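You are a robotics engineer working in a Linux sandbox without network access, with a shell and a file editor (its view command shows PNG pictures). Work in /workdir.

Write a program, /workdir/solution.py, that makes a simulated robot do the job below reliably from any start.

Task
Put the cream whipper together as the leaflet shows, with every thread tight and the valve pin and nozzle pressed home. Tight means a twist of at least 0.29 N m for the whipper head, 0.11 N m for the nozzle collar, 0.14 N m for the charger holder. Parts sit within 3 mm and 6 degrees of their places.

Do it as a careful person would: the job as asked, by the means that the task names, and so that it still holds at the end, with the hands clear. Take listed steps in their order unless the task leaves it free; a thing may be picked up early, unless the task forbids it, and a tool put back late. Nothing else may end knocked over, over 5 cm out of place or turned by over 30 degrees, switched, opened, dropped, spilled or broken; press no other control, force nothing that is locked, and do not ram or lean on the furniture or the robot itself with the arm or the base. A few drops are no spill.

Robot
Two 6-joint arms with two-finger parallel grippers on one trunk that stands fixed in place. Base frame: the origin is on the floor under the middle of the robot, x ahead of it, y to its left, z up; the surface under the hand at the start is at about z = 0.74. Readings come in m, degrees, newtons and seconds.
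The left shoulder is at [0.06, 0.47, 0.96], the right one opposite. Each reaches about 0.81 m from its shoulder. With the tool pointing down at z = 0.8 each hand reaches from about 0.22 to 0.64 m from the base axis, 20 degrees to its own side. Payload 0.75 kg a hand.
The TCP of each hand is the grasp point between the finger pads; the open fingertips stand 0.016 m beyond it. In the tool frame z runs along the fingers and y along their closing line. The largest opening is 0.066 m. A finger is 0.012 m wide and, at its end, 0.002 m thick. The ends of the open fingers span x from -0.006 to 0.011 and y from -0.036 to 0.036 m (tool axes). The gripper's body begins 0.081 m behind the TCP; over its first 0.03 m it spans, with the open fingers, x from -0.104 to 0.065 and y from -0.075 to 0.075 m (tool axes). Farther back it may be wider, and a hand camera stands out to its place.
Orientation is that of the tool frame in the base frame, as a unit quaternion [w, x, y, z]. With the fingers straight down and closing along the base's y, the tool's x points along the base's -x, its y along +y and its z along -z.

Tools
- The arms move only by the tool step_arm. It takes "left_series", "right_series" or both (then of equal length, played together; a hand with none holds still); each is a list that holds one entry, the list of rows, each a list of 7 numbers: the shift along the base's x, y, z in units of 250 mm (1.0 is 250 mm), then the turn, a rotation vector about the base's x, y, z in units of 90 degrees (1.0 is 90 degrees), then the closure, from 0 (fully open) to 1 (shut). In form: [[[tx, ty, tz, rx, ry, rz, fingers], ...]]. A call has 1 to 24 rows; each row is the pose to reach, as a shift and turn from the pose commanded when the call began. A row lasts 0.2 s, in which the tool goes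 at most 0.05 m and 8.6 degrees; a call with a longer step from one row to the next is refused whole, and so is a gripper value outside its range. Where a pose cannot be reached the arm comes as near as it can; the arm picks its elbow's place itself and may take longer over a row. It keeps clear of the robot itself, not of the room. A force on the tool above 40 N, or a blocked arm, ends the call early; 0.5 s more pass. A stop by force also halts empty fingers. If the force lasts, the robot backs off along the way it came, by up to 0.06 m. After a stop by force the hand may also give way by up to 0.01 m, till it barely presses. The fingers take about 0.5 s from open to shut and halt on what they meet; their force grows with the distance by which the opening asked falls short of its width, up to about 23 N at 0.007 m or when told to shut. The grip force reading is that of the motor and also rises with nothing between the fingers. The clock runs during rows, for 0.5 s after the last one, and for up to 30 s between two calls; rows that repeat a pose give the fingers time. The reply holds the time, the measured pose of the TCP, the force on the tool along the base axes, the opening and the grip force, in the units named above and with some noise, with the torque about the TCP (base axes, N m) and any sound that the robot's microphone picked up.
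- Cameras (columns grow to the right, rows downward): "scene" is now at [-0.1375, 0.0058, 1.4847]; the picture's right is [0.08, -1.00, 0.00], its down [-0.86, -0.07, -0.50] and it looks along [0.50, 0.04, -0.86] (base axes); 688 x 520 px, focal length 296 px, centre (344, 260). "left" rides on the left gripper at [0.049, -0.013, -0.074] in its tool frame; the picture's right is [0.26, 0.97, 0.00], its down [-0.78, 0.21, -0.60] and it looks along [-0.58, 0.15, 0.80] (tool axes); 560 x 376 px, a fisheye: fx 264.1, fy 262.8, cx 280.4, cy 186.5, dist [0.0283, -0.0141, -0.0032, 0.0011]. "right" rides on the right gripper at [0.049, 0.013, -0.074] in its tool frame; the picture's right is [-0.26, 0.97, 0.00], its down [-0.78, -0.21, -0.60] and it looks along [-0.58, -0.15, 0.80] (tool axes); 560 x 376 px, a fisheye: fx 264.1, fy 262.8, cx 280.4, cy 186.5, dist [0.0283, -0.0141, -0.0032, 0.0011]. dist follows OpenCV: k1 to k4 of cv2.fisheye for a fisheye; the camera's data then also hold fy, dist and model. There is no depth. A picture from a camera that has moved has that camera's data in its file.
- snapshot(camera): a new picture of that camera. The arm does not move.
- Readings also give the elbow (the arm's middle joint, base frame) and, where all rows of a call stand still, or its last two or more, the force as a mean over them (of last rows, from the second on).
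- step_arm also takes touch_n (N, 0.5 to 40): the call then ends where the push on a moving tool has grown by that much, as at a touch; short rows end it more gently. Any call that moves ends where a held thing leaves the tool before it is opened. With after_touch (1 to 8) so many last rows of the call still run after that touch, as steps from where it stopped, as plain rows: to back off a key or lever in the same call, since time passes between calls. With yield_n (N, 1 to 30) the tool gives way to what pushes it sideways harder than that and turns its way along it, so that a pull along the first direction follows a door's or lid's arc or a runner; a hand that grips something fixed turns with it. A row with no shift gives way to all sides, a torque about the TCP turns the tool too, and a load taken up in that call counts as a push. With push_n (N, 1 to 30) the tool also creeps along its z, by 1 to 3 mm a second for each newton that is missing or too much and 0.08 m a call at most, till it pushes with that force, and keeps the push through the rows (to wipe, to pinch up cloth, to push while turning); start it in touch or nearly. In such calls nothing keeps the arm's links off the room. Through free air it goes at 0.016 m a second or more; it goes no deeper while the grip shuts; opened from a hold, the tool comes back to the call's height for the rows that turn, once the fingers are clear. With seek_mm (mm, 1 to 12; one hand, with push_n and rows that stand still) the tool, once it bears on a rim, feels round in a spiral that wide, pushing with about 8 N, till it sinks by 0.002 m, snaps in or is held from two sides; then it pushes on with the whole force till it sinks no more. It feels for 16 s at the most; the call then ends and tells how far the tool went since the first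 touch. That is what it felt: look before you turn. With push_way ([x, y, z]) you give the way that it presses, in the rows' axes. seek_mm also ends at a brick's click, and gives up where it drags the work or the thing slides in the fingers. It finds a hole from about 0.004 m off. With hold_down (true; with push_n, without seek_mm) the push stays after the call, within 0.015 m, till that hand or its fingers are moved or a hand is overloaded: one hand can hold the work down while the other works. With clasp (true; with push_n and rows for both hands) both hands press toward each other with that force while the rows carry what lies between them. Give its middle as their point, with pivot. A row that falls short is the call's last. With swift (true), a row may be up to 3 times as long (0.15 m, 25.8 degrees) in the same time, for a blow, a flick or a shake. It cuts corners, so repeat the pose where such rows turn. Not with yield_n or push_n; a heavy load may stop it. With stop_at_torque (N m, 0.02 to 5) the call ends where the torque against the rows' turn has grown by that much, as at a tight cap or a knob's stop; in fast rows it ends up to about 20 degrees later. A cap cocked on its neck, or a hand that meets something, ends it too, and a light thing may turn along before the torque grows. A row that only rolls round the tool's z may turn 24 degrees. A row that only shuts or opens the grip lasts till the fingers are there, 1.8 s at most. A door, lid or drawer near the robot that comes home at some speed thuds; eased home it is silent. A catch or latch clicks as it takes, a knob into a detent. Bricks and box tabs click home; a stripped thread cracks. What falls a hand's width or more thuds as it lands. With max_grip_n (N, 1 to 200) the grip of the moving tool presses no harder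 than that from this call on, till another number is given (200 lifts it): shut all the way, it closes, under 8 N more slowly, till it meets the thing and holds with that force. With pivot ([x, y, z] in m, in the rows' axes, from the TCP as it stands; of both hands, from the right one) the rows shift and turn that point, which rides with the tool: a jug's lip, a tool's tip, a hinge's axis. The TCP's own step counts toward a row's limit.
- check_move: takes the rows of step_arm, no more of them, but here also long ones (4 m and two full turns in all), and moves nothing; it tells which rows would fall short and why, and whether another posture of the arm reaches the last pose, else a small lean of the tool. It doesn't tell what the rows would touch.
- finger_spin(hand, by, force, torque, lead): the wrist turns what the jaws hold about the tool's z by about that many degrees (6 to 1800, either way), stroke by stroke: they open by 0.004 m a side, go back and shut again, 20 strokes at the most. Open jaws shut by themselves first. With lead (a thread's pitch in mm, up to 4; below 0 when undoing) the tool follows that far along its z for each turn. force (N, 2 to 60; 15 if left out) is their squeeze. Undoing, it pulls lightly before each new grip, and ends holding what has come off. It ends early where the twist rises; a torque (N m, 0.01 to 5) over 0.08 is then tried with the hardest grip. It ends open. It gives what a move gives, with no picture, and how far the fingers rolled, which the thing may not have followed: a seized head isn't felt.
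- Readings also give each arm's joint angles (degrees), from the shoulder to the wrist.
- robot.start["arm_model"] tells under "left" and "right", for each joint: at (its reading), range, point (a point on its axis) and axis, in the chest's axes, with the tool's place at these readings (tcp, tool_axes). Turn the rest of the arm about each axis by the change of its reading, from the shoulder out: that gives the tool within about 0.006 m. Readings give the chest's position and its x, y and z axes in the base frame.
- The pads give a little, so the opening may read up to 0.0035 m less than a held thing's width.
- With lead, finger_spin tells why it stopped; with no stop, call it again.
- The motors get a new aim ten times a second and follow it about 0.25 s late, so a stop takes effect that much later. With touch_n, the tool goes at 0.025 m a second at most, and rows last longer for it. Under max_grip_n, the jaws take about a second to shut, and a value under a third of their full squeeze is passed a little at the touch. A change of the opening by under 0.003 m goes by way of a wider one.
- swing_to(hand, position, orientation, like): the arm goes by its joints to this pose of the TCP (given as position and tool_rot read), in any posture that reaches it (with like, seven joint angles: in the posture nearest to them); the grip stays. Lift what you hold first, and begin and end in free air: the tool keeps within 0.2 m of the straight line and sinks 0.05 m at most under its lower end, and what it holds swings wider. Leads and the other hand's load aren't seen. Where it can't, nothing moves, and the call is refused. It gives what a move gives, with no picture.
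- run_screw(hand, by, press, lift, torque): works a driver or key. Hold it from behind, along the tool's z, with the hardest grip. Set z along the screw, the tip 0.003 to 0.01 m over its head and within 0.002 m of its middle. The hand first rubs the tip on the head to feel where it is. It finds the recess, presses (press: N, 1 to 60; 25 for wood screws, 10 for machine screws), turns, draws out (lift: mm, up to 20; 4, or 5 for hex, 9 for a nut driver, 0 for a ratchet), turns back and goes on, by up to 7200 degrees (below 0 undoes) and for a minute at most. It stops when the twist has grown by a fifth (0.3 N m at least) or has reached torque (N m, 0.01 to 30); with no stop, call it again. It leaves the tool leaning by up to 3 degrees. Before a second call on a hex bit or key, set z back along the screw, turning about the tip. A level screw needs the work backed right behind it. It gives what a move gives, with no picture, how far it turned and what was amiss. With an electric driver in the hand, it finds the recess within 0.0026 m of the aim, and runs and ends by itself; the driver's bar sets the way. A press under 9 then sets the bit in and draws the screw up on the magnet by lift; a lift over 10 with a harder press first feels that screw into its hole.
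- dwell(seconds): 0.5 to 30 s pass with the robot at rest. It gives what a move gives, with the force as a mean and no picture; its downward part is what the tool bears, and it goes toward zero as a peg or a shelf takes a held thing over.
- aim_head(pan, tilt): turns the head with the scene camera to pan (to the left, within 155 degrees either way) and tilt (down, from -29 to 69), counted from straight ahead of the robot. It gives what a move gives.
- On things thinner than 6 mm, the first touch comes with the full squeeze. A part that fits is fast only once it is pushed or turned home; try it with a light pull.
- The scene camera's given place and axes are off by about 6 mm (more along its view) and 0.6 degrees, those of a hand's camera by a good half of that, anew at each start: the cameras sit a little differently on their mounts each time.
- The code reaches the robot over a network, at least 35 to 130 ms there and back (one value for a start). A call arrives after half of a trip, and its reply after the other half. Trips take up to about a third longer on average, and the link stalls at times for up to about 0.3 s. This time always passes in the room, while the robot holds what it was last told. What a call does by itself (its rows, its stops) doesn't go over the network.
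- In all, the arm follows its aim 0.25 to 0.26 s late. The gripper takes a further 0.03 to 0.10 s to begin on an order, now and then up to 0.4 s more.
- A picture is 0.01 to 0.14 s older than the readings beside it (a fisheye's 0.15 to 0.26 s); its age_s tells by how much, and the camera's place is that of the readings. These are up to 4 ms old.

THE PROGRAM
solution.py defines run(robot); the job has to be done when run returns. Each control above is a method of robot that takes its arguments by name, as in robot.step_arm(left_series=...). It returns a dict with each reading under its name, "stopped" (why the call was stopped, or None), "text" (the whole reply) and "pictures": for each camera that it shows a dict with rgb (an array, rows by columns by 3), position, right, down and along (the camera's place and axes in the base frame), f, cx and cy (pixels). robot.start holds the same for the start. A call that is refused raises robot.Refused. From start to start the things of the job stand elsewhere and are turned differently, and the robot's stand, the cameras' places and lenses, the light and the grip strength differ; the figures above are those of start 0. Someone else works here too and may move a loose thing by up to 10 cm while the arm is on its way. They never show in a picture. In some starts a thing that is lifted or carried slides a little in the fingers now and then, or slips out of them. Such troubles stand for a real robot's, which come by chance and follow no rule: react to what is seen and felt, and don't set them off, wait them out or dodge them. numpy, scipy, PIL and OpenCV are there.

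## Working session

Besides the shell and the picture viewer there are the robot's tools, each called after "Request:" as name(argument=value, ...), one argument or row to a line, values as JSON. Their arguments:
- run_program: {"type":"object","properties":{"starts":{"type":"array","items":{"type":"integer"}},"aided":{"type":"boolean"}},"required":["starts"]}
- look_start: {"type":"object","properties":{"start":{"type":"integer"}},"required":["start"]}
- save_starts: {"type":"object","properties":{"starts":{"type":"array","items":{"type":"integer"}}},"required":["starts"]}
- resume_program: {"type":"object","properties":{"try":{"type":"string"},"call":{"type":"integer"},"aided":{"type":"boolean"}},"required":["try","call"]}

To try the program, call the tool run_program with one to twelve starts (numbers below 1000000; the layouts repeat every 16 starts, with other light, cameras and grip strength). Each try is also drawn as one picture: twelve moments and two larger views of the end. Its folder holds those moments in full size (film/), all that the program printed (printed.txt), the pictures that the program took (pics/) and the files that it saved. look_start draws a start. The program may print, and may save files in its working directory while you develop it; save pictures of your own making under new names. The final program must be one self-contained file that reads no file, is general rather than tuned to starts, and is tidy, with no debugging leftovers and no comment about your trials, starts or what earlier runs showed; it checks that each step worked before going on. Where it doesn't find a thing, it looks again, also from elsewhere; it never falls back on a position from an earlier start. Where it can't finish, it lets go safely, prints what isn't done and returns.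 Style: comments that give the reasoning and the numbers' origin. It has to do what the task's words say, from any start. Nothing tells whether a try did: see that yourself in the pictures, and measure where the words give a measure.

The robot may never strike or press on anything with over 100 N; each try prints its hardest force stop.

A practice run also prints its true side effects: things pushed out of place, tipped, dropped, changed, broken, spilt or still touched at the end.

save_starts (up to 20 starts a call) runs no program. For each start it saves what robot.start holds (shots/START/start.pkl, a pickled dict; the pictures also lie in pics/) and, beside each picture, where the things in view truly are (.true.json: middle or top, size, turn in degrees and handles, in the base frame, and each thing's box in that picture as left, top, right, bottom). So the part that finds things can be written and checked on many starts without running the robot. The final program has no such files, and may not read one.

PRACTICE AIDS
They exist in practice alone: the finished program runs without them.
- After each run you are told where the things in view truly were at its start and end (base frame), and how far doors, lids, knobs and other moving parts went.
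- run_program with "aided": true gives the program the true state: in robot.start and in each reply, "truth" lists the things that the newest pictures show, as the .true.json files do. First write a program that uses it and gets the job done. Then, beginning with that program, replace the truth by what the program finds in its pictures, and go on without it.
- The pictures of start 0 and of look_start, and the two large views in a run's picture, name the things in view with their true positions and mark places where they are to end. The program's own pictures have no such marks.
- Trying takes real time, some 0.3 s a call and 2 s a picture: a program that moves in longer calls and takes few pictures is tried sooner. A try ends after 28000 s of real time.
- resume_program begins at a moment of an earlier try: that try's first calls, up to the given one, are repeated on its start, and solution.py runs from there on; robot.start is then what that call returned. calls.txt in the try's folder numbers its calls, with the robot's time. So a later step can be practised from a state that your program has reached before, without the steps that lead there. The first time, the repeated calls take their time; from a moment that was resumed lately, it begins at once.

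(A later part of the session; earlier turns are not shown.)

```bash
cd /workdir/dev; cat src/70_job.py
```

```text
# ---------------------------------------------------------------------------------------------
# The job.
# ---------------------------------------------------------------------------------------------

class Seat:
    """Where a part goes, in mm in the frame of the part that bears it.

    On its way down the part's foot passes the `rims`, comes to `rest`, and is pressed or
    screwed `home`. A thread has the `twist` (N m) that the task asks for.
    """

    def __init__(self, base, aside, rims, rest, home, twist=None):
        self.base, self.aside, self.twist = base, aside * MM, twist
        self.rims, self.rest, self.home = np.array(rims) * MM, rest * MM, home * MM


SEATS = {  # in the leaflet's order
    "gasket": Seat("bottle", 0, [151.3], 130, 130),
    "sieve": Seat("bottle", 0, [151.3], 128, 128),
    "head": Seat("bottle", 0, [159.5], 144, 138, twist=0.29),
    "pin": Seat("head", OUTLET, [41.7], 39, 34),
    "collar": Seat("head", OUTLET, [56, 41.7], 38, 33, twist=0.11),
    "nozzle": Seat("collar", 0, [38.5], 32, 28),
    "holder": Seat("head", INLET, [44.4], 39, 33, twist=0.14),
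}
# A hand's camera sees a strip 0.16 m deep and 0.6 m wide: how far from the front edge, and its y.
STRIPS = {"left": [(0.28, 0.25), (0.08, 0.25), (0, 0.12)],
          "right": [(0, -0.1), (0.08, -0.15), (0.22, -0.15), (0.22, -0.4), (0.05, -0.4)]}
ROLL = 165 * DEG  # the wrist rolls 175 degrees either way
TILTS = (0, np.pi / 2, np.pi)  # upright, lying and upside down
ATTEMPTS = 12


class Job:
    """The right hand assembles. The left one hands it far parts, and holds the bottle."""

    def __init__(self, robot):
        self.link = Link(robot)
        self.world = World(self.link)
        self.left, self.right = (Hand(self.world, hand) for hand in HANDS)
        self.hands = self.right, self.left
        self.front = None  # the x of the table's front edge, as the scene camera sees it
        self.done = []

    # -- looking round ----------------------------------------------------------------------------

    def views(self):
        """Pictures of the whole table: the scene camera's, then some from each hand."""
        world = self.world
        self.left.park()
        self.right.park()
        self.link.call("aim_head", pan=0, tilt=55)
        scene = Picture("scene", self.link.call("snapshot", camera="scene")["pictures"]["scene"])
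        world.prepare(scene)
        if self.front is None:
            finder = Finder(world, [scene])
            world.put("tray", "table", finder.tray(), spread(0, 2, 5, 0))
            world.fit(scene, "tray")
            world.stand("leaflet", finder.leaflet(), 8)
            self.front = finder.front()
        world.loosen("tray", spread(0, 1, 3, 0))
        taken = []
        for hand in (self.left, self.right):
            tray = world.pose("tray")[:3, 3]
            # Three rolls over the tray show the joints' offsets; the others cover the table.
            aims = [(tray, yaw) for yaw in (0, 80, -80)] + [
                (np.r_[self.front + ahead, y, tray[2]], 0) for ahead, y in STRIPS[hand.hand]]
            for point, yaw in aims:
                point = point + world.random.uniform(-0.02, 0.02, 3) * [1, 1, 0]
                try:
                    hand.gaze(point, 0.3, (yaw + np.arange(-20, 21, 10)) * DEG, SHAPES)
                except Trouble:
                    continue
                picture = hand.snapshot()
                world.fit(picture, "tray")
                taken.append((picture, inverse(world.pose("tray")) @ picture.pose))
            hand.park()
        world.aim(scene)
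        for picture, from_tray in taken:
            picture.pose = world.pose("tray") @ from_tray
        return [scene] + [picture for picture, _ in taken]

    def survey(self):
        """Finds the bottle and every part that is not on it, however it stands or lies."""
        world = self.world
        # A part that was missed once on its seat may only have moved with the bottle.
        stack = [name for name in world.riders("bottle") if len(world.missed[name]) < 2]
        loose = [name for name in PARTS[1:] if name not in stack]
        last = {name: world.local(name) for name in PARTS
                if world.parent.get(name) == "table" and not world.missed[name]}
        for name in loose:
            world.parent.pop(name, None)
        if "bottle" in world.parent:
            world.stand("bottle", world.pose("bottle"), 4)
        # The head makes the bottle 4 cm taller, and all that follows it another 6.
        world.unseen = (SHAPES["bottle"].height + 0.04 * ("head" in stack)
                        + 0.06 * ("collar" in stack))
        try:
            finder = Finder(world, self.views())
        finally:
            world.unseen = 0
        # The robot's deck may hide the first 4 cm of the table from the scene camera.
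        within_reach = (self.front - 0.013, self.front + 0.467), (-0.6, 0.5)
        finder.identify(["bottle"] + loose, within_reach, last)
        if self.fallen("bottle") and "head" not in self.done:
            self.done.clear()  # the gasket and the sieve only lie on it, so they are checked anew

    # -- making room ------------------------------------------------------------------------------

    def loose(self):
        """The parts, other than the bottle, that are on the table or the tray."""
        return [name for name in PARTS[1:] if self.world.parent[name] == "table"]

    def place(self, name):
        return self.world.pose(name)[:3, 3]

    def fallen(self, name):
        return bool(self.world.pose(name)[2, 2] < 0.9)

    def free_spots(self, name):
        """Spots on the table or the tray with room for this part, and how much room."""
        world, radius = self.world, SHAPES[name].radius
        spots = sheet((self.front + 0.035 + radius, self.front + 0.3), (-0.55, 0.3), (0, 0), 0.01)
        spots[:, 2] = world.ground(spots)
        spots = carry(world.pose("table"), spots)
        room = Room(world, "left", world.riders(name)).distances(spots + 5 * MM * UP) - radius
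        return spots[room > 0.012], room[room > 0.012]

    def bottle_costs(self, spots):
        """How ill these spots suit the work; from 9 on they don't do at all.

        The right hand reaches the holder's top up to 0.5 m from its shoulder, the level left
        one the bottle up to 0.725 m from its own. A hand needs 0.12 m beside the bottle.
        """
        crowd = sum(np.maximum(0.12 - apart(spots, self.place(name)), 0) for name in self.loose())
        right, left = (apart(spots, hand.chain.shoulder) for hand in self.hands)
        beyond = np.maximum(right - 0.5, left - 0.725)
        return (4 * crowd + np.maximum(0.68 - left, 0) + 0.3 * (self.world.ground(spots) > 0)
                + 15 * np.maximum(beyond + 0.012, 0) + 9 * (beyond > 0))

    def spots(self, name, shun="bottle"):
        """Where to move a part, best first: to where the right hand works from straight above.

        Failing that, an upright part must at least get nearer, and any other just room to turn.
        """
        spots, room = self.free_spots(name)
        moved = apart(spots, self.place(name))
        if name == "bottle":
            costs = self.bottle_costs(spots) + 0.3 * moved
        else:
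            reach, now = (apart(at, self.right.chain.shoulder) for at in (spots, self.place(name)))
            near = np.minimum(apart(spots, self.place("bottle")), apart(spots, self.place(shun)))
            costs = (moved - 4 * np.minimum(room, 0.04) + 3 * np.maximum(0.125 - near, 0)
                     + np.maximum(reach - 0.5, 0) + reach * (reach > 0.555))
            useless = (moved < 0.03) | (reach > max(0.555, now - 0.05))
            costs += 9 * ((reach < 0.28) | (near < 0.09) | useless)
        if self.fallen(name):  # set down on its side it may roll, so it keeps away from the edge
            return spots[np.argsort(costs + 2 * np.maximum(self.front + 0.12 - spots[:, 0], 0))]
        return spots[[k for k in np.argsort(costs) if costs[k] < 9]]

    @staticmethod
    def reached(hand, spots, count=40):
        """The first few of these spots that are near the arm and lie 3 cm from each other."""
        spots, kept = spots[apart(spots, hand.chain.shoulder) < 0.68], []
        while len(spots) and len(kept) < count:
            kept.append(spots[0])
            spots = spots[apart(spots, spots[0]) > 0.029]
        return kept

    def resting(self, hand, grip, tool, spot, tilt):
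        """The best pose at this spot, `tilt` from upright, for a part held with `tool`, or None."""
        R = max((rot_exp(way * tilt * unit(tool[:3, 1] * [1, 1, 0])) for way in (1, -1)),
                key=lambda R: -(R @ tool[:3, 2])[2])
        poses = [SHAPES[grip.name].resting(spot, rot_z(heading) @ R) for heading in ROUND]
        if tilt:  # a hand that leans 45 degrees one way, then the other, turns it a quarter further
            leans = np.array([-1, 1]) * (tilt - np.pi / 4)
            poses = [P for P in poses if any(
                taker.plan(grip, leans, P=P) for taker in {hand, self.right})]
        return hand.placing(grip, tool, poses, 0.03)

    def set_down(self, hand, spots, tilts):
        for tilt, spot in product(tilts, spots):
            P = self.resting(hand, hand.held, hand.in_hand(), spot, tilt)
            if P is not None:
                return hand.put_down(P)
        raise Trouble(f"the {hand.held.name} cannot be set down as it is held")

    def relocate(self, name, spots):
        """Moves a part to one of these spots, as near to upright as can be. False if it can't."""
        world = self.world
        grips = [GRIPS[name]] + [CONE] * (name == "nozzle")
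        if name == world.parent["head"]:
            grips = [CAPPED]
        elif name == "bottle" and self.fallen(name):
            grips = [BELLY]
        P = world.pose(name)
        tilts = TILTS[:1 + self.fallen(name) + (P[2, 2] < -0.5)]
        for tilt, grip, hand in product(tilts, grips, self.hands):
            ways = [hand.plan(grip, [lean]) for lean in ROUND if abs(abs(lean) - tilt) < 50 * DEG]
            tools = [(way, hand.grip_pose(grip, *way)[0]) for way in ways if way]
            reached = self.reached(hand, spots)
            # Leaning the hand by 15 degrees counts as much as eight places down the list. So does
            # having the camera, 30 degrees off the fingers, look along the part: that shows little.
            tries = [(k + 30 * lean_of(T) + 8 * (abs(np.sin(way[1] - 30 * DEG)) < 0.4),
                      way, inverse(P) @ T, spot)
                     for way, T in tools for k, spot in enumerate(reached)]
            for _, way, tool, spot in sorted(tries, key=first):
                if self.resting(hand, grip, tool, spot, tilt) is not None:
                    (self.left if hand is self.right else self.right).park()
                    if hand.take(grip, way):
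                        hand.lift()
                        self.set_down(hand, [spot] + reached, [tilt])
                    hand.park()
                    return True
        return False

    def shift(self, name, spots):
        """Moves a part toward these spots, or else one of the neighbours that hem it in."""
        if self.relocate(name, spots):
            return
        here = self.place(name)
        far = {other: apart(self.place(other), here) for other in self.loose() + ["bottle"]}
        for other in sorted(far, key=lambda other: (other == "bottle", far[other])):
            if 0 < far[other] < 0.13:
                spots = self.spots(other, name)
                if self.relocate(other, spots[apart(spots, here) > far[other] + 0.02]):
                    return
        self.world.miss(name)  # it may be clutter that was taken for it
        raise Trouble(f"neither hand can move the {name}")

    def arrange(self, name):
        """Has the bottle stand where both hands reach it, with a way in for the left one."""
        for _ in range(8):
            foot, spots = self.place("bottle"), self.spots("bottle")
            # A bare bottle is moved for a clear gain, one with its head on only out of need.
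            gain = self.bottle_costs(foot) - min(self.bottle_costs(spots), default=9)
            worth = 0.15 if "head" in self.loose() else 9.1
            if self.fallen("bottle"):
                self.shift("bottle", spots)
            elif gain > worth and self.relocate("bottle", spots):
                continue
            elif not SEATS[name].twist or self.left.way_in(foot, [name]) is not None:
                return
            else:
                # The left hand's body passes 44 mm over the table, so only taller parts matter.
                tall = [part for part in ("holder", "head", "collar", "sieve", "nozzle")
                        if part in self.loose() and part != name]
                part = next((part for k, part in enumerate(tall) if self.left.way_in(
                    foot, [name] + tall[:k + 1]) is not None), "bottle")
                spots = self.spots(part)
                self.shift(part, spots[apart(spots, foot) > 0.02] if part == "bottle"
                           else spots[spots[:, 1] < foot[1]])
        raise Trouble("there is no room to work in")

    def fetch(self, name):
        """Gets a part into the right hand. One with a thread must lie on the wrist's axis."""
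        leans = np.array([0] if SEATS[name].twist else [0, -15]) * DEG
        for _ in range(10):
            way = not self.fallen(name) and self.right.plan(GRIPS[name], leans)
            if not way:
                self.shift(name, self.spots(name))
            elif self.right.take(GRIPS[name], way):
                return self.right.lift()
        raise Trouble(f"the right hand cannot get at the {name}")

    # -- assembling -------------------------------------------------------------------------------

    def target(self, name, height):
        seat = SEATS[name]
        return pose(carry(self.world.pose(seat.base), [seat.aside, 0, height]))

    def height(self, name):
        return (inverse(self.world.pose(SEATS[name].base)) @ self.world.pose(name))[2, 3]

    def wound(self, T):
        """How much of the right wrist's clockwise roll is used up in this pose."""
        q = self.right.joints(T, 0)
        return 0 if q is None else q[5] + ROLL

    def insert(self, name):
        """Takes the held part down over or into its seat, and again if it catches on a rim."""
        hand, seat = self.right, SEATS[name]
        top = self.target(name, seat.rims[0])
        poses = [top @ pose(R=rot_z(yaw)) for yaw in ROUND]
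        P = hand.placing(hand.held, hand.in_hand(), poses, 0.03,
                         lambda P, T: self.wound(T) if seat.twist else 0)
        if P is None:
            raise Trouble(f"the right hand cannot bring the {name} to its seat")
        hand.bring(P, 0.03)
        hand.look(name, seat.base)
        gripped = hand.in_hand()
        # The gasket, with 1 mm of play, looks 0.4 mm nearer to the camera than it is.
        lead = 0.4 * MM * (name == "gasket") * hand.pose()[:3, 0] * [1, 1, 0]
        for _ in range(7):
            hand.settle(hand.tool_for(self.target(name, seat.rims[0] + 0.01)), 1.5 * MM)
            hand.look(name, seat.base)
            if hand.swivel(gripped) > 12 * DEG or (seat.twist and not hand.centred()):
                raise Trouble(f"the {name} has slid in the fingers")
            if all(self.passes(name, rim, lead) for rim in seat.rims):
                hand.lower(self.target(name, seat.rest))
                hand.feel()
                hand.look(name)
                if self.height(name) < seat.rest + max(2.5 * MM, (seat.rims[-1] - seat.rest) / 5):
                    return self.attach(name)
            # The same move would miss much the same way again, so the next one aims against that.
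            P, top = self.world.pose(name), self.target(name, seat.rims[0])
            miss = (carry(P, hand.held.middle) - top[:3, 3]) * [1, 1, 0]
            lead = np.clip(lead - 0.6 * miss, -1.5 * MM, 1.5 * MM)
            # A cocked part would lever the bottle over if the hand turned before it is clear.
            low = carry(P, SHAPES[name].hull)[:, 2].min()
            hand.line(shifted(hand.pose(), UP * max(0, top[2, 3] + 6 * MM - low)), 0.003)
            hand.look(name, seat.base)
        raise Trouble(f"the {name} does not go into its seat")

    def passes(self, name, rim, lead):
        """Takes the held part through a rim.

        One that catches there stays high and pushes back, or it swivels in the fingers.
        """
        hand, before = self.right, self.right.in_hand()
        hand.dip(shifted(self.target(name, rim), lead), 4 * MM, 4 * MM)
        hand.look(name, SEATS[name].base)
        stuck = self.height(name) > rim - 1.3 * MM and hand.drive.force[2] > 5
        return not stuck and hand.swivel(before) < (1.5 if SHAPES[name].radius > 0.02 else 4) * DEG

    def attach(self, name):
        """From now on the part rides on its seat's axis."""
        world, seat = self.world, SEATS[name]
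        local = inverse(world.pose(seat.base)) @ world.pose(name)
        world.put(name, seat.base, pose([seat.aside, 0, local[2, 3]], rot_z(yaw_of(local))),
                  spread(0.3, 3, 0.3, 2))

    def sink(self, name, depth):
        """Notes that a part on its seat may have gone down by about this much."""
        world, seat = self.world, SEATS[name]
        local = world.local(name)
        world.put(name, seat.base, shifted(local, -UP * min(depth, local[2, 3] - seat.home)),
                  spread(0.3, 3, 0.3, 2))

    def press(self, name):
        """Presses harder step by step; the catch takes 10 to 16 N. True once it has been heard.

        A part that has swivelled between the pads jams. A new grip across the last one rights it.
        """
        hand = self.right
        for again in range(4):
            if again:
                closing = hand.pose()[:3, 1]
                hand.let_go()
                self.retake(name, lambda T: 2 * abs(T[:3, 1] @ closing))
            for push in (8, 13, 18, 22, 26):
                if "snap" not in self.link.heard:
                    hand.drive.bear(push, 2)
            self.sink(name, SEATS[name].rest - SEATS[name].home)
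            if "snap" in self.link.heard:
                return True
        return False

    def stroke(self, name, push, limit):
        """Turns the held part clockwise as far as the wrist goes. True if it has met resistance."""
        drive, world = self.right.drive, self.world
        drive.bear(push, 2)
        start, stop = drive.q[5], None
        while not stop and drive.q[5] < ROLL - 25 * DEG:
            if not self.left.held and drive.force[2] < push - 1.5:
                drive.bear(push, 3)
            angle = min(90 * DEG, ROLL - 20 * DEG - drive.q[5])
            stop = drive.roll(angle, 4 * DEG, stop_at_torque=limit)
        turned = drive.q[5] - start
        world.base[name] = world.base[name] @ pose(R=rot_z(-turned))
        self.sink(name, 1.7 * MM * turned / (2 * np.pi))
        if stop and "torque grew" not in stop:
            self.right.check(stop)
        return bool(stop)

    def tighten(self, name):
        """Turns on in small steps. True once the twist is safely over what the task asks.

        The reading holds the wrist's friction, 0.03 N m and up to a third of the load.
        """
        drive, asked = self.right.drive, SEATS[name].twist
        twists = [0, 0]
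        while (np.mean(twists[-3:]) < 1.6 * asked + 0.03 and drive.q[5] < ROLL + 5 * DEG
               and len(twists) < 36):
            self.right.check(drive.roll(1.5 * DEG, 0.5 * DEG))
            twists.append(drive.twist)
        drive.roll(-drive.twist / 0.15 * DEG, DEG)  # the wrist gives 1 degree for 0.15 N m
        return np.convolve(twists, np.ones(3) / 3).max() > 1.3 * asked + 0.03

    def regrip(self, name):
        """Winds the wrist back for another stroke."""
        if SHAPES[name].bulges:  # the fingers have to pass over the head's lever
            self.right.let_go()
            self.retake(name, self.wound)
        else:
            self.right.rewind(-ROLL)

    def retake(self, name, cost):
        """Grips a part that is on its seat, in the tool pose that costs least."""
        hand, grip = self.right, GRIPS[name]
        for _ in range(3):
            way = hand.plan(grip, [0], cost)
            if way and hand.take(grip, way):
                return
        raise Trouble(f"the right hand cannot get at the {name}")

    def screw(self, name):
        """One stroke starts the thread, with a push that keeps the bottle from turning along."""
        limit = 0.7 * SEATS[name].twist
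        if not self.left.held:
            self.stroke(name, 12, limit)
            # If it has turned along a little all the same, that was about the part's axis.
            self.world.loosen("bottle", spread(yaw=10), self.place(name))
            self.right.drive.bear(10, 2)
            self.left.hold()
        for _ in range(10):  # the longest thread takes five strokes
            self.regrip(name)
            if self.stroke(name, 6, limit) and self.tighten(name):
                self.right.drive.bear(10, 2)
                return self.left.withdraw()
        raise Trouble(f"the {name} does not get tight")

    def is_home(self, name, felt):
        """One picture tells a height to about 2.5 mm; a tight thread or a catch says more."""
        self.right.examine(name)
        return abs(self.height(name) - SEATS[name].home) < (4 if felt else 2.5) * MM

    def mount(self, name):
        """Does one step of the leaflet, or what is left of it, and checks it in a picture."""
        world, hand, seat = self.world, self.right, SEATS[name]
        self.arrange(name)
        if world.parent[name] != seat.base:
            self.link.heard = ""
            self.fetch(name)
            self.insert(name)
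        elif seat.home < seat.rest:
            self.retake(name, self.wound)
        else:  # it only has to lie there, so a look may do
            hand.gaze(self.target(name, seat.rims[0])[:3, 3], 0.15, ignore=world.riders("bottle"))
            if self.is_home(name, False):
                return
            self.retake(name, self.wound)
            hand.lift()
            self.insert(name)
        if seat.twist:
            self.screw(name)
        felt = seat.twist or (seat.home < seat.rest and self.press(name))
        hand.let_go()
        if not self.is_home(name, felt):
            raise Trouble(f"the {name} is not home")

    # -- the whole --------------------------------------------------------------------------------

    def free_hands(self):
        """Sets down what is being carried, and takes the hands away from everything else.

        The left one goes first, so that the right one still steadies the bottle.
        """
        for hand in (self.left, self.right):
            if hand.carries() and hand.drive.width < hand.held.width / 2:
                self.world.miss(hand.held.name)  # it has slipped out
            elif hand.carries():
                name = hand.held.name
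                with suppress(Trouble):  # it may be as high as the arm goes
                    hand.line(shifted(hand.pose(), 0.03 * UP))
                free = self.free_spots(name)[0]
                free = free[np.argsort(apart(free, self.place(name)))]
                spots = self.reached(hand, self.spots(name), 20) + self.reached(hand, free)
                self.set_down(hand, spots, TILTS)
            hand.withdraw()

    def missing(self):
        return [name for name in SEATS if name not in self.done]

    def do(self):
        """Each step gets several attempts, with a fresh look round after each that fails."""
        failures, fresh = [], False
        while self.missing() and failures.count(self.missing()[0]) < ATTEMPTS:
            name = self.missing()[0]
            try:
                if fresh:
                    self.mount(name)
                    self.done.append(name)
                else:
                    if failures:
                        self.free_hands()
                    self.survey()
                    fresh = True
            except Trouble as why:
                print(f"{name}: {why}")
                failures, fresh = failures + [name], False


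def run(robot):
    job = Job(robot)
    job.do()
    missing = job.missing()
    for _ in range(ATTEMPTS):
        try:
            job.free_hands()
            break
        except Trouble as why:
            print(why)
    print("Not done: " + ", ".join(missing) if missing else "The cream whipper is assembled.")
```

```bash
cd /workdir/dev; cat src/35_find.py src/30_world.py
```

```text
# ---------------------------------------------------------------------------------------------
# Finding things whose place is not known: each shape is slid over the table, and scored by the
# share of its edges that the pictures bear out.
# ---------------------------------------------------------------------------------------------

def sheet(x, y, z, step):
    return np.stack(np.meshgrid(*(np.linspace(a, b, 1 + int(np.ceil((b - a) / step - 1e-6)))
                                  for a, b in (x, y, z))), -1).reshape(-1, 3)


CELL, TILE = 3 * MM, 48 * MM  # a cell is a pixel of the scene camera; over a tile a view is linear
CHANCE = 0.2  # the score of a shape laid over clutter; where it belongs it scores 0.35 to 0.75
FAIR, SURE = 0.3, 0.38
UPRIGHT = [np.eye(3)]


class Finder:
    """Searches pictures whose cameras' poses are known to a few mm, in the table's frame."""

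    def __init__(self, world, pictures):
        self.world, self.pictures = world, pictures
        self.table = world.pose("table")

    def boards(self, colour, slack=1.3):
        """For each picture, what an edge at a pixel scores, and whether the pixel counts.

        The layers for the edges' directions lie one under the other, so that one lookup does all.
        """
        boards, worth = [], np.uint8(255 * np.exp(-(np.arange(256) / 4 / slack) ** 2))
        for picture in self.pictures:
            counts = np.pad(picture.clear[3:-3, 3:-3], 3)
            near = cv2.LUT(picture.edges, worth) * (counts * picture.tints[colour])
            board = np.stack(np.broadcast_arrays(near, counts), -1)
            boards.append(board.reshape(-1, picture.size[0], 2))
        return boards

    def match(self, boards, group, P, reach):
        """Slides a group of shapes up to `reach` from P. Returns the best score and pose."""
        shifts = sheet((-reach, reach), (-reach, reach), (0, 0), CELL)
        side = int(np.sqrt(len(shifts)))
        shifts[:, 2] = self.world.ground(carry(P, group[0][0].middle) + shifts)
        T, moves = self.table @ P, np.float32(np.c_[shifts, np.ones(len(shifts))])
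        total, count = 0, 0
        for picture, board in zip(self.pictures, boards):
            uv = picture.pixels(carry(T, group[0][0].middle))
            if not (abs(uv - picture.centre) < picture.size / 2 + 20).all():
                continue
            eye = carry(inverse(T), picture.pose[:3, 3])
            points, tangents = visible_edges(group, group, eye, picture.focal[0])
            points = carry(T, points)
            uv, slopes = picture.slopes(points)
            along = np.einsum("pck,pk->pc", slopes, tangents @ T[:3, :3].T)
            layer = picture.direction(along[:, ::-1] * [1, -1])
            u, v = (moves @ np.float32(np.c_[slopes[:, k], uv[:, k]].T) for k in (0, 1))
            v = np.clip(v, 0, np.float32(picture.size[1] - 1)) + np.float32(layer * picture.size[1])
            score, shown = cv2.reduce(cv2.remap(board, u, v, cv2.INTER_NEAREST), 1, cv2.REDUCE_SUM,
                                      dtype=cv2.CV_32F)[:, 0].T
            score = (score / 255 - CHANCE * shown).reshape(side, side)
            # Each view may be off by a cell.
            total += (score + 2 * cv2.dilate(score, np.ones((3, 3)))).ravel() / 3
            count += 0.75 * shown + 0.25 * len(points)
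        scores = CHANCE + np.atleast_1d(total / (count + 30))  # few points prove little
        return scores.max(), shifted(P, shifts[scores.argmax()])

    def tiles(self, shape, area):
        """The area's tiles with a spot round which most views show edges of the right colour."""
        tiles = sheet(*area, (0, 0), TILE)
        spots = (tiles[:, None] + sheet((-2, 2), (-2, 2), (0, 0), 1) * TILE / 5
                 + UP * min(shape.radius, shape.height / 2))
        votes = np.zeros(spots.shape[:2])
        for picture in self.pictures:
            edges = (picture.edges.min(0) == 0) & (picture.clear > 0) & picture.tints[shape.colour]
            free = cv2.distanceTransform(np.uint8(~edges), cv2.DIST_L2, 3)
            uv, slopes = picture.slopes(carry(self.table, spots.reshape(-1, 3)))
            reach = (shape.radius + 6 * MM) * np.linalg.norm(slopes, axis=2).max(1)
            near = np.where(picture.at(free, uv) < reach, 1, -1)
            votes += (picture.shows(uv, picture.clear) * near).reshape(votes.shape)
        return tiles[votes.max(1) > 0]

    def group(self, name):
        if name in self.world.parent:
            return self.world.group(self.world.riders(name), name)
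        return [(SHAPES[name], pose())]

    def cores(self, name):
        """What of a thing, and of all that it bears, is round about its axis."""
        return [(part.core, T) for part, T in self.group(name) if np.hypot(*T[:2, 3]) < 5 * MM]

    def unlikely(self, name, spot):
        """A handicap for places far from where a part was last seen, or already tried in vain.

        It settles the cases where clutter scores within 0.05 of a part that is hard to see.
        """
        far = np.array([apart(spot, place) for place in self.world.missed[name]])
        return 0.2 * min(far[:1].sum(), 0.3) + 0.025 * (far < 0.03).sum()

    def search(self, name, spots, turns, reach):
        """The best score and pose of a thing, with all that it bears, round one of these spots."""
        shape, group, cores = SHAPES[name], self.group(name), self.cores(name)
        boards = self.boards(shape.colour)

        def ranked(group, stances, reach):
            found = [self.match(boards, group, shape.resting(spot * [1, 1, 0], R), reach)
                     for spot, R in stances]
            # With so many ways to lie, clutter comes to match one of them: each gets a handicap.
            found = [(score - 0.05 * (P[2, 2] < 0.9), carry(P, shape.middle), P[:3, :3])
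                     for score, P in found]
            return sorted(found, key=lambda case: self.unlikely(name, case[1]) - case[0])

        found = ranked(cores, product(spots, turns), reach)
        if not found:
            return 0, None
        # A shape's outline is only exact in the middle of the reach, so the best get a second go.
        score, spot, R = ranked(cores, [case[1:] for case in found[:8]], CELL)[0]
        if any(part.lines for part, _ in group):  # the lever may point any way
            spins = [rot_z(a * DEG) for a in range(0, 360, 8)]
            turns = [R @ spin if R[2, 2] > -0.5 else spin @ R for spin in spins]
            _, spot, R = ranked(group, product([spot], turns), CELL)[0]
        return score, shape.resting(spot * [1, 1, 0], R)

    def blank(self, name):
        """Blanks a known thing in all pictures, so that no other one claims its edges."""
        shape, corners = SHAPES[name], np.array(list(product((-1, 1), repeat=3)))
        lumps = [shape.hull] if name in PARTS else [
            carry(T, corners * (half + [more, more, 0])) for T, half, more in shape.blocks]
        for picture, lump in product(self.pictures, lumps):
            picture.cover(picture.clear, carry(self.world.pose(name), lump), 1)

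    def identify(self, names, area, last):
        """Enters these things in the world: those still in their `last` pose, then plain cases."""
        self.blank("tray")
        self.blank("leaflet")
        names = sorted(names, key=lambda name: (name != "bottle", SHAPES[name].colour is None,
                                                -SHAPES[name].radius))
        for stage in ("unmoved", "upright", "anyhow"):
            for name in [name for name in names if stage != "unmoved" or name in last]:
                shape = SHAPES[name]
                if stage == "unmoved":
                    spots = [carry(last[name], shape.middle)]
                    score, P = self.search(name, spots, [last[name][:3, :3]], 3 * CELL)
                else:
                    turns = UPRIGHT + shape.tumbled * (stage == "anyhow")
                    score, P = self.search(name, self.tiles(shape, area), turns, TILE / 2)
                if score > (SURE if stage == "upright" else FAIR - 0.08 * (shape.colour in VIVID)):
                    names.remove(name)
                    self.world.stand(name, P, 4)
                    for part in self.world.riders(name):
                        self.blank(part)
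                elif stage == "unmoved":
                    self.world.missed[name] += spots
        if names:
            raise Trouble("not found: " + ", ".join(names))

    def on_table(self, uv, height):
        """The points at this height over the table that the scene camera has at these pixels."""
        picture = self.pictures[0]
        T = inverse(self.table) @ picture.pose
        rays = np.c_[(uv - picture.centre) / picture.focal, np.ones(len(uv))] @ T[:3, :3].T
        return T[:3, 3] + rays * (height - T[2, 3]) / rays[:, 2:]

    def tray(self):
        """The tray is the largest blue patch."""
        blue = np.uint8(self.pictures[0].colours["blue"])
        count, labels, stats, _ = cv2.connectedComponentsWithStats(
            cv2.morphologyEx(blue, cv2.MORPH_OPEN, np.ones((3, 3))))
        if count > 1:
            patch = np.argwhere(labels == 1 + stats[1:, cv2.CC_STAT_AREA].argmax())[:, ::-1]
            middle, size, turn = cv2.minAreaRect(np.float32(self.on_table(patch, 6 * MM)[:, :2]))
            if np.allclose(sorted(size)[::-1], 2 * TRAY_HALF, atol=0.04):
                return pose([*middle, 0], rot_z((turn + 90 * (size[0] < size[1])) % 180 * DEG))
        raise Trouble("the tray is not in view")

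    def leaflet(self):
        """The leaflet stands behind the tray, facing the robot."""
        group, tray = [(SHAPES["leaflet"], pose())], self.world.local("tray")[:3, 3]
        spots = tray + sheet((0.12, 0.36), (-0.48, 0.48), (0, 0), TILE)
        boards = self.boards(None, slack=2.5)
        score, P = max((self.match(boards, group, pose(spot, rot_z(turn * DEG)), TILE / 2)
                        for spot in spots for turn in range(-114, -65, 4)), key=first)
        if score < SURE:
            raise Trouble("the leaflet is not in view")
        return P

    def front(self):
        """The table's front edge: the first sharp step in brightness from the tray on."""
        picture, tray = self.pictures[0], self.world.local("tray")[:3, 3]
        xs = tray[0] - np.arange(0.11, 0.35, CELL)
        points = carry(self.table, [sheet((x, x), (-0.4, 0.2), (0, 0), 0.01) for x in xs])
        across = picture.gaps(picture.edges, picture.pixels(points),
                              picture.normals(points, np.eye(3)[1]))
        return xs[np.argmax(np.median(across, axis=1) < 1.5)]


# ---------------------------------------------------------------------------------------------
# What is where. One Kalman filter holds the things' poses together with the robot's own errors
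# (joint offsets, camera mounts), so every picture of a known shape also calibrates the arm.
# ---------------------------------------------------------------------------------------------

def spread(tilt=0.0, yaw=0.0, flat=0.0, z=0.0):
    """A twist's standard deviations from degrees and mm."""
    return np.array([tilt * DEG, tilt * DEG, yaw * DEG, flat * MM, flat * MM, z * MM])


TABLE_Z = 0.74
FITS = 0.55  # a thing is seen when this share of its edges is found
PRIORS = {
    "joints": np.array([2, 2, 2, 3, 3, 4]) * DEG,  # the task: 2 to 6 degrees at the fingers
    "flex": spread(0.15, 0.15, 1.0, 1.0),  # what joint offsets do not explain; it fades with travel
    "camera": spread(0.3, 0.3, 3, 3),  # the task: half of the scene camera's error
    "scene": spread(0.6, 0.6, 6, 8),
    "table": spread(z=4),
}


class World:
    def __init__(self, link):
        self.link = link
        self.random = np.random.default_rng(0)
        names = [hand + " " + kind for hand in HANDS for kind in ("joints", "flex", "camera")]
        names += ["scene", "table", *SHAPES]
        self.slot = {name: slice(6 * k, 6 * k + 6) for k, name in enumerate(names)}
        self.x = np.zeros(6 * len(names))
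        self.cov = np.diag(np.concatenate(
            [PRIORS.get(name.split()[-1], np.zeros(6)) for name in names]) ** 2)
        # Each frame is a twist in x away from `base`, its pose in its parent's frame.
        self.base, self.parent = {"table": pose(UP * TABLE_Z)}, {"table": None}
        self.missed = {name: [] for name in PARTS}  # where it was sought in vain since last seen
        self.unseen = 0  # while parts are being looked for, the arms stay above this height
        self.last = {hand: link.drives[hand].q for hand in HANDS}
        for hand in HANDS:
            given = Picture(hand, link.robot.start["pictures"][hand]).pose
            self.base[hand + " camera"] = inverse(self.pose(hand)) @ given
            self.parent[hand + " camera"] = hand

    # -- frames ---------------------------------------------------------------------------------

    def frame(self, name):
        """A frame's pose, and the Jacobian of its twist by the state."""
        J = np.zeros((6, len(self.x)))
        if name is None:
            return np.eye(4), J
        if name in HANDS:
            drive, joints, flex = self.link.drives[name], *(
                self.slot[name + kind] for kind in (" joints", " flex"))
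            q = drive.q + self.x[joints]
            J[:, joints], J[:, flex] = drive.chain.jacobian(q), np.eye(6)
            return twisted(drive.chain.forward(q), self.x[flex]), J
        above, J = self.frame(self.parent[name])
        T = above @ self.local(name)
        J[3:] -= skew(T[:3, 3] - above[:3, 3]) @ J[:3]
        J[:, self.slot[name]] += np.kron(np.eye(2), above[:3, :3])
        return T, J

    def pose(self, name):
        return self.frame(name)[0]

    def local(self, name):
        return twisted(self.base[name], self.x[self.slot[name]])

    def things(self):
        return [name for name in SHAPES if name in self.parent]

    def rides_on(self, name, other):
        return name == other or (self.parent.get(name) and self.rides_on(self.parent[name], other))

    def lowest(self, name):
        """The thing that stands on the table and bears this one."""
        return name if self.parent[name] not in SHAPES else self.lowest(self.parent[name])

    def riders(self, name):
        """The thing itself and all that it bears."""
        return [other for other in self.things() if self.rides_on(other, name)]

    def hull(self, name):
        """Points round a thing and all that it bears, in its own frame."""
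        return np.vstack([carry(T, shape.hull) for shape, T in self.group(self.riders(name), name)])

    def ground(self, spots):
        """The height over the table of what a thing would stand on there: the table or the tray."""
        inside = abs(carry(inverse(self.local("tray")), spots)[..., :2]) < TRAY_HALF
        return TRAY_FLOOR * inside.all(-1)

    def miss(self, name):
        """Notes that a part may not be where it was thought to be."""
        self.missed[name].append(carry(self.pose(name), SHAPES[name].middle))

    def put(self, name, parent, local, doubt):
        """Sets a frame anew, forgetting what was known of it."""
        slot = self.slot[name]
        self.parent[name], self.base[name], self.x[slot] = parent, local, 0
        self.cov[slot], self.cov[:, slot] = 0, 0
        self.loosen(name, doubt)

    def stand(self, name, P, doubt):
        """Enters a thing as resting on the table in about this pose, give or take `doubt` mm."""
        shape, upright = SHAPES[name], P[2, 2] > 0.9
        spot = carry(P, shape.middle) * [1, 1, 0]
        P = shape.resting(spot + UP * self.ground(spot), rot_z(yaw_of(P)) if upright else P[:3, :3])
        self.put(name, "table", P, spread(0, 4, doubt, 0) if upright else spread(5, 8, doubt, 1.5))

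    def loosen(self, name, doubt, about=None):
        """Adds doubt; its turns are about the frame's origin, or a point in the parent's frame."""
        root = np.diag(doubt)
        if about is not None:
            root[3:] -= skew(self.local(name)[:3, 3] - about) @ root[:3]
        self.cov[self.slot[name], self.slot[name]] += root @ root.T

    def hand_over(self, name, parent):
        """Lets a thing ride on another frame from now on, where it is."""
        (T, J), (above, K) = self.frame(name), self.frame(parent)
        K[3:] -= skew(T[:3, 3] - above[:3, 3]) @ K[:3]
        F = np.eye(len(self.x))
        F[self.slot[name]] = np.kron(np.eye(2), above[:3, :3].T) @ (J - K)
        self.cov = F @ self.cov @ F.T
        self.parent[name], self.base[name] = parent, inverse(above) @ T
        self.x[self.slot[name]] = 0

    def fade(self):
        """After travel, the error that an arm had at its last place no longer holds."""
        for hand, drive in self.link.drives.items():
            keep = np.exp(-np.linalg.norm(drive.q - self.last[hand]) / (60 * DEG))
            slot = self.slot[hand + " flex"]
            self.x[slot] *= keep
            self.cov[slot] *= keep
            self.cov[:, slot] *= keep
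            self.loosen(hand + " flex", PRIORS["flex"] * np.sqrt(1 - keep ** 2))
            self.last[hand] = drive.q

    # -- matching shapes to pictures --------------------------------------------------------------

    def aim(self, picture):
        """Gives the picture its camera's present pose; returns that pose's Jacobian."""
        picture.pose, J = self.frame("scene" if picture.camera == "scene"
                                     else picture.camera + " camera")
        return J

    def group(self, names, frame):
        """These things as (shape, pose in that frame) pairs."""
        into = inverse(self.pose(frame))
        return [(SHAPES[name], into @ self.pose(name)) for name in names]

    def outline(self, picture, name):
        """The edges that nothing known hides, of a thing or a hand's fingers, in its own frame."""
        if name in HANDS:
            shape, hiding = finger_shape(self.link.drives[name].width), []
        else:
            shape, hiding = SHAPES[name], self.group(self.things(), name)
        eye = carry(inverse(self.pose(name)), picture.pose[:3, 3])
        return visible_edges([(shape, pose())], hiding, eye, picture.focal[0])

    def project(self, picture, name, points, tangents):
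        """Pixels and normals of a thing's points, and the pixels' Jacobian by the state."""
        K = self.aim(picture)
        T, J = self.frame(name)
        points = carry(T, points)
        uv, slope = picture.slopes(points)
        own, camera = (np.dstack([np.cross((points - origin[:3, 3])[:, None], slope), slope])
                       for origin in (T, picture.pose))
        return uv, picture.normals(points, tangents @ T[:3, :3].T), own @ J - camera @ K

    def guess(self, picture, edges, uv, normals, moves):
        """The best-matching state in standard deviations from the mean, by narrowing samples."""
        _, size, ways = np.linalg.svd(moves.reshape(-1, moves.shape[-1]), full_matrices=False)
        size = size[:6] / np.sqrt(len(uv))
        ways = ways[:6][size > 0.6]
        if not len(ways):
            return np.zeros(moves.shape[-1])
        size, moves = size[:len(ways)], moves @ ways.T
        best, blur = np.zeros((1, len(ways))), 1.5 * size[0]
        while blur > 0.5:
            noise = self.random.normal(size=(1200, len(ways))) * np.minimum(1.5, blur / size)
            tried = np.vstack([best, best[np.arange(1200) % len(best)] + noise])
            at = uv + np.einsum("pck,hk->hpc", moves, tried)
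            near = np.exp(-(picture.gaps(edges, at, normals) / max(1.3, blur / 4)) ** 2)
            score = np.where(picture.shows(at, picture.clear), near, 0.3).mean(1)
            best = tried[np.argsort(0.012 * (tried ** 2).sum(1) - score)[:12]]
            blur /= 2.5
        return best[0] @ ways

    def fit(self, picture, name):
        """Matches one thing (or a hand's fingers) and updates the state if it fits.

        Returns the share of its edges that were found, or 0 if too little of it is in view.
        """
        self.aim(picture)
        points, tangents = self.outline(picture, name)
        uv, normals, J = self.project(picture, name, points, tangents)
        held = self.parent.get(name) == picture.camera  # then the fingers may hide most of it
        if picture.shows(uv, picture.clear).sum() < max(10, 0 if held else 0.3 * len(uv)):
            return 0
        edges, passes = picture.edges, [(picture.light, reach) for reach in (3, 2, 2)]
        if name == "tray":
            # The rim has several edges side by side; only the outer one bounds the blue.
            blue = cv2.GaussianBlur(np.float32(picture.colours["blue"]), (0, 0), 1.2)
            edges, passes[:1] = picture.edge_distances(255 * blue, 100), [(blue, 12), (blue, 4)]
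        variance, ways = np.linalg.eigh(self.cov)
        root = ways * np.sqrt(np.maximum(variance, 0))
        start, h = self.x, self.guess(picture, edges, uv, normals, J @ root)
        # A point is good to 0.4 pixel, and the shapes to 0.25 mm.
        far = np.linalg.norm(carry(self.pose(name), points) - picture.pose[:3, 3], axis=1)
        doubt = np.hypot(0.4, 0.25 * MM * picture.focal[0] / far)
        for layer, reach in passes:
            self.x = start + root @ h
            uv, normals, J = self.project(picture, name, points, tangents)
            shown = picture.shows(uv, picture.clear)
            gap, found = picture.snap(layer, uv, normals, reach)
            A = np.einsum("pc,pck->pk", normals, J) @ root
            wanted = np.where(found, gap, 0) + A @ h
            for _ in range(4):
                weight = (shown & found) / (doubt ** 2 + (wanted - A @ h) ** 2)
                information = np.eye(len(h)) + A.T @ (A * weight[:, None])
                h = np.linalg.solve(information, A.T @ (weight * wanted))
        hits = shown & found & (abs(wanted - A @ h) < 0.3 + doubt)
        colour = SHAPES[name].colour if name in PARTS else None
        if colour in VIVID:
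            hits &= picture.at(picture.tints[colour], uv)
        # The small brass pin mirrors its surroundings, which costs it a tenth of its edges.
        share = (hits.sum() / max(shown.sum(), 10) + 0.1 * (colour == "brass")) * (h @ h < 36)
        if share >= FITS:
            self.x, self.cov = start + root @ h, root @ np.linalg.solve(information, root.T)
        else:
            self.x = start
        self.aim(picture)
        return share

    def choose(self, picture, name, options, enter):
        """Matches a thing, entered in each of these (handicap, pose). True if the best one fits."""
        before, outcomes = (self.x, self.cov, self.base[name]), []
        for handicap, local in options:
            if all(score < 0.92 - handicap for score, _, _ in outcomes):  # few fits are better
                self.x, self.cov = before[0].copy(), before[1].copy()
                enter(local)
                share = self.fit(picture, name)
                after = (self.x, self.cov, self.base[name]) if share >= FITS else before
                outcomes.append((share - handicap, share >= FITS, after))
        _, fits, (self.x, self.cov, self.base[name]) = max(outcomes, key=first)
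        return fits

    def prepare(self, picture):
        """Calibrates a hand's camera on its own fingers, then blanks the fingers."""
        self.fade()
        hand = picture.camera
        if hand == "scene":
            if not np.allclose(self.base.get("scene", 0), picture.pose, atol=0.002):
                self.put("scene", None, picture.pose, PRIORS["scene"])
        elif self.link.drives[hand].closure == 0:
            self.fit(picture, hand)
        self.aim(picture)
        if hand != "scene":
            half = self.link.drives[hand].width / 2
            for side in (-1, 1):
                for lump in FINGER_LUMPS:
                    lump = (lump + [0, half, 0]) * [1, side, 1]
                    picture.cover(picture.clear, carry(self.pose(hand), lump), 3)
```

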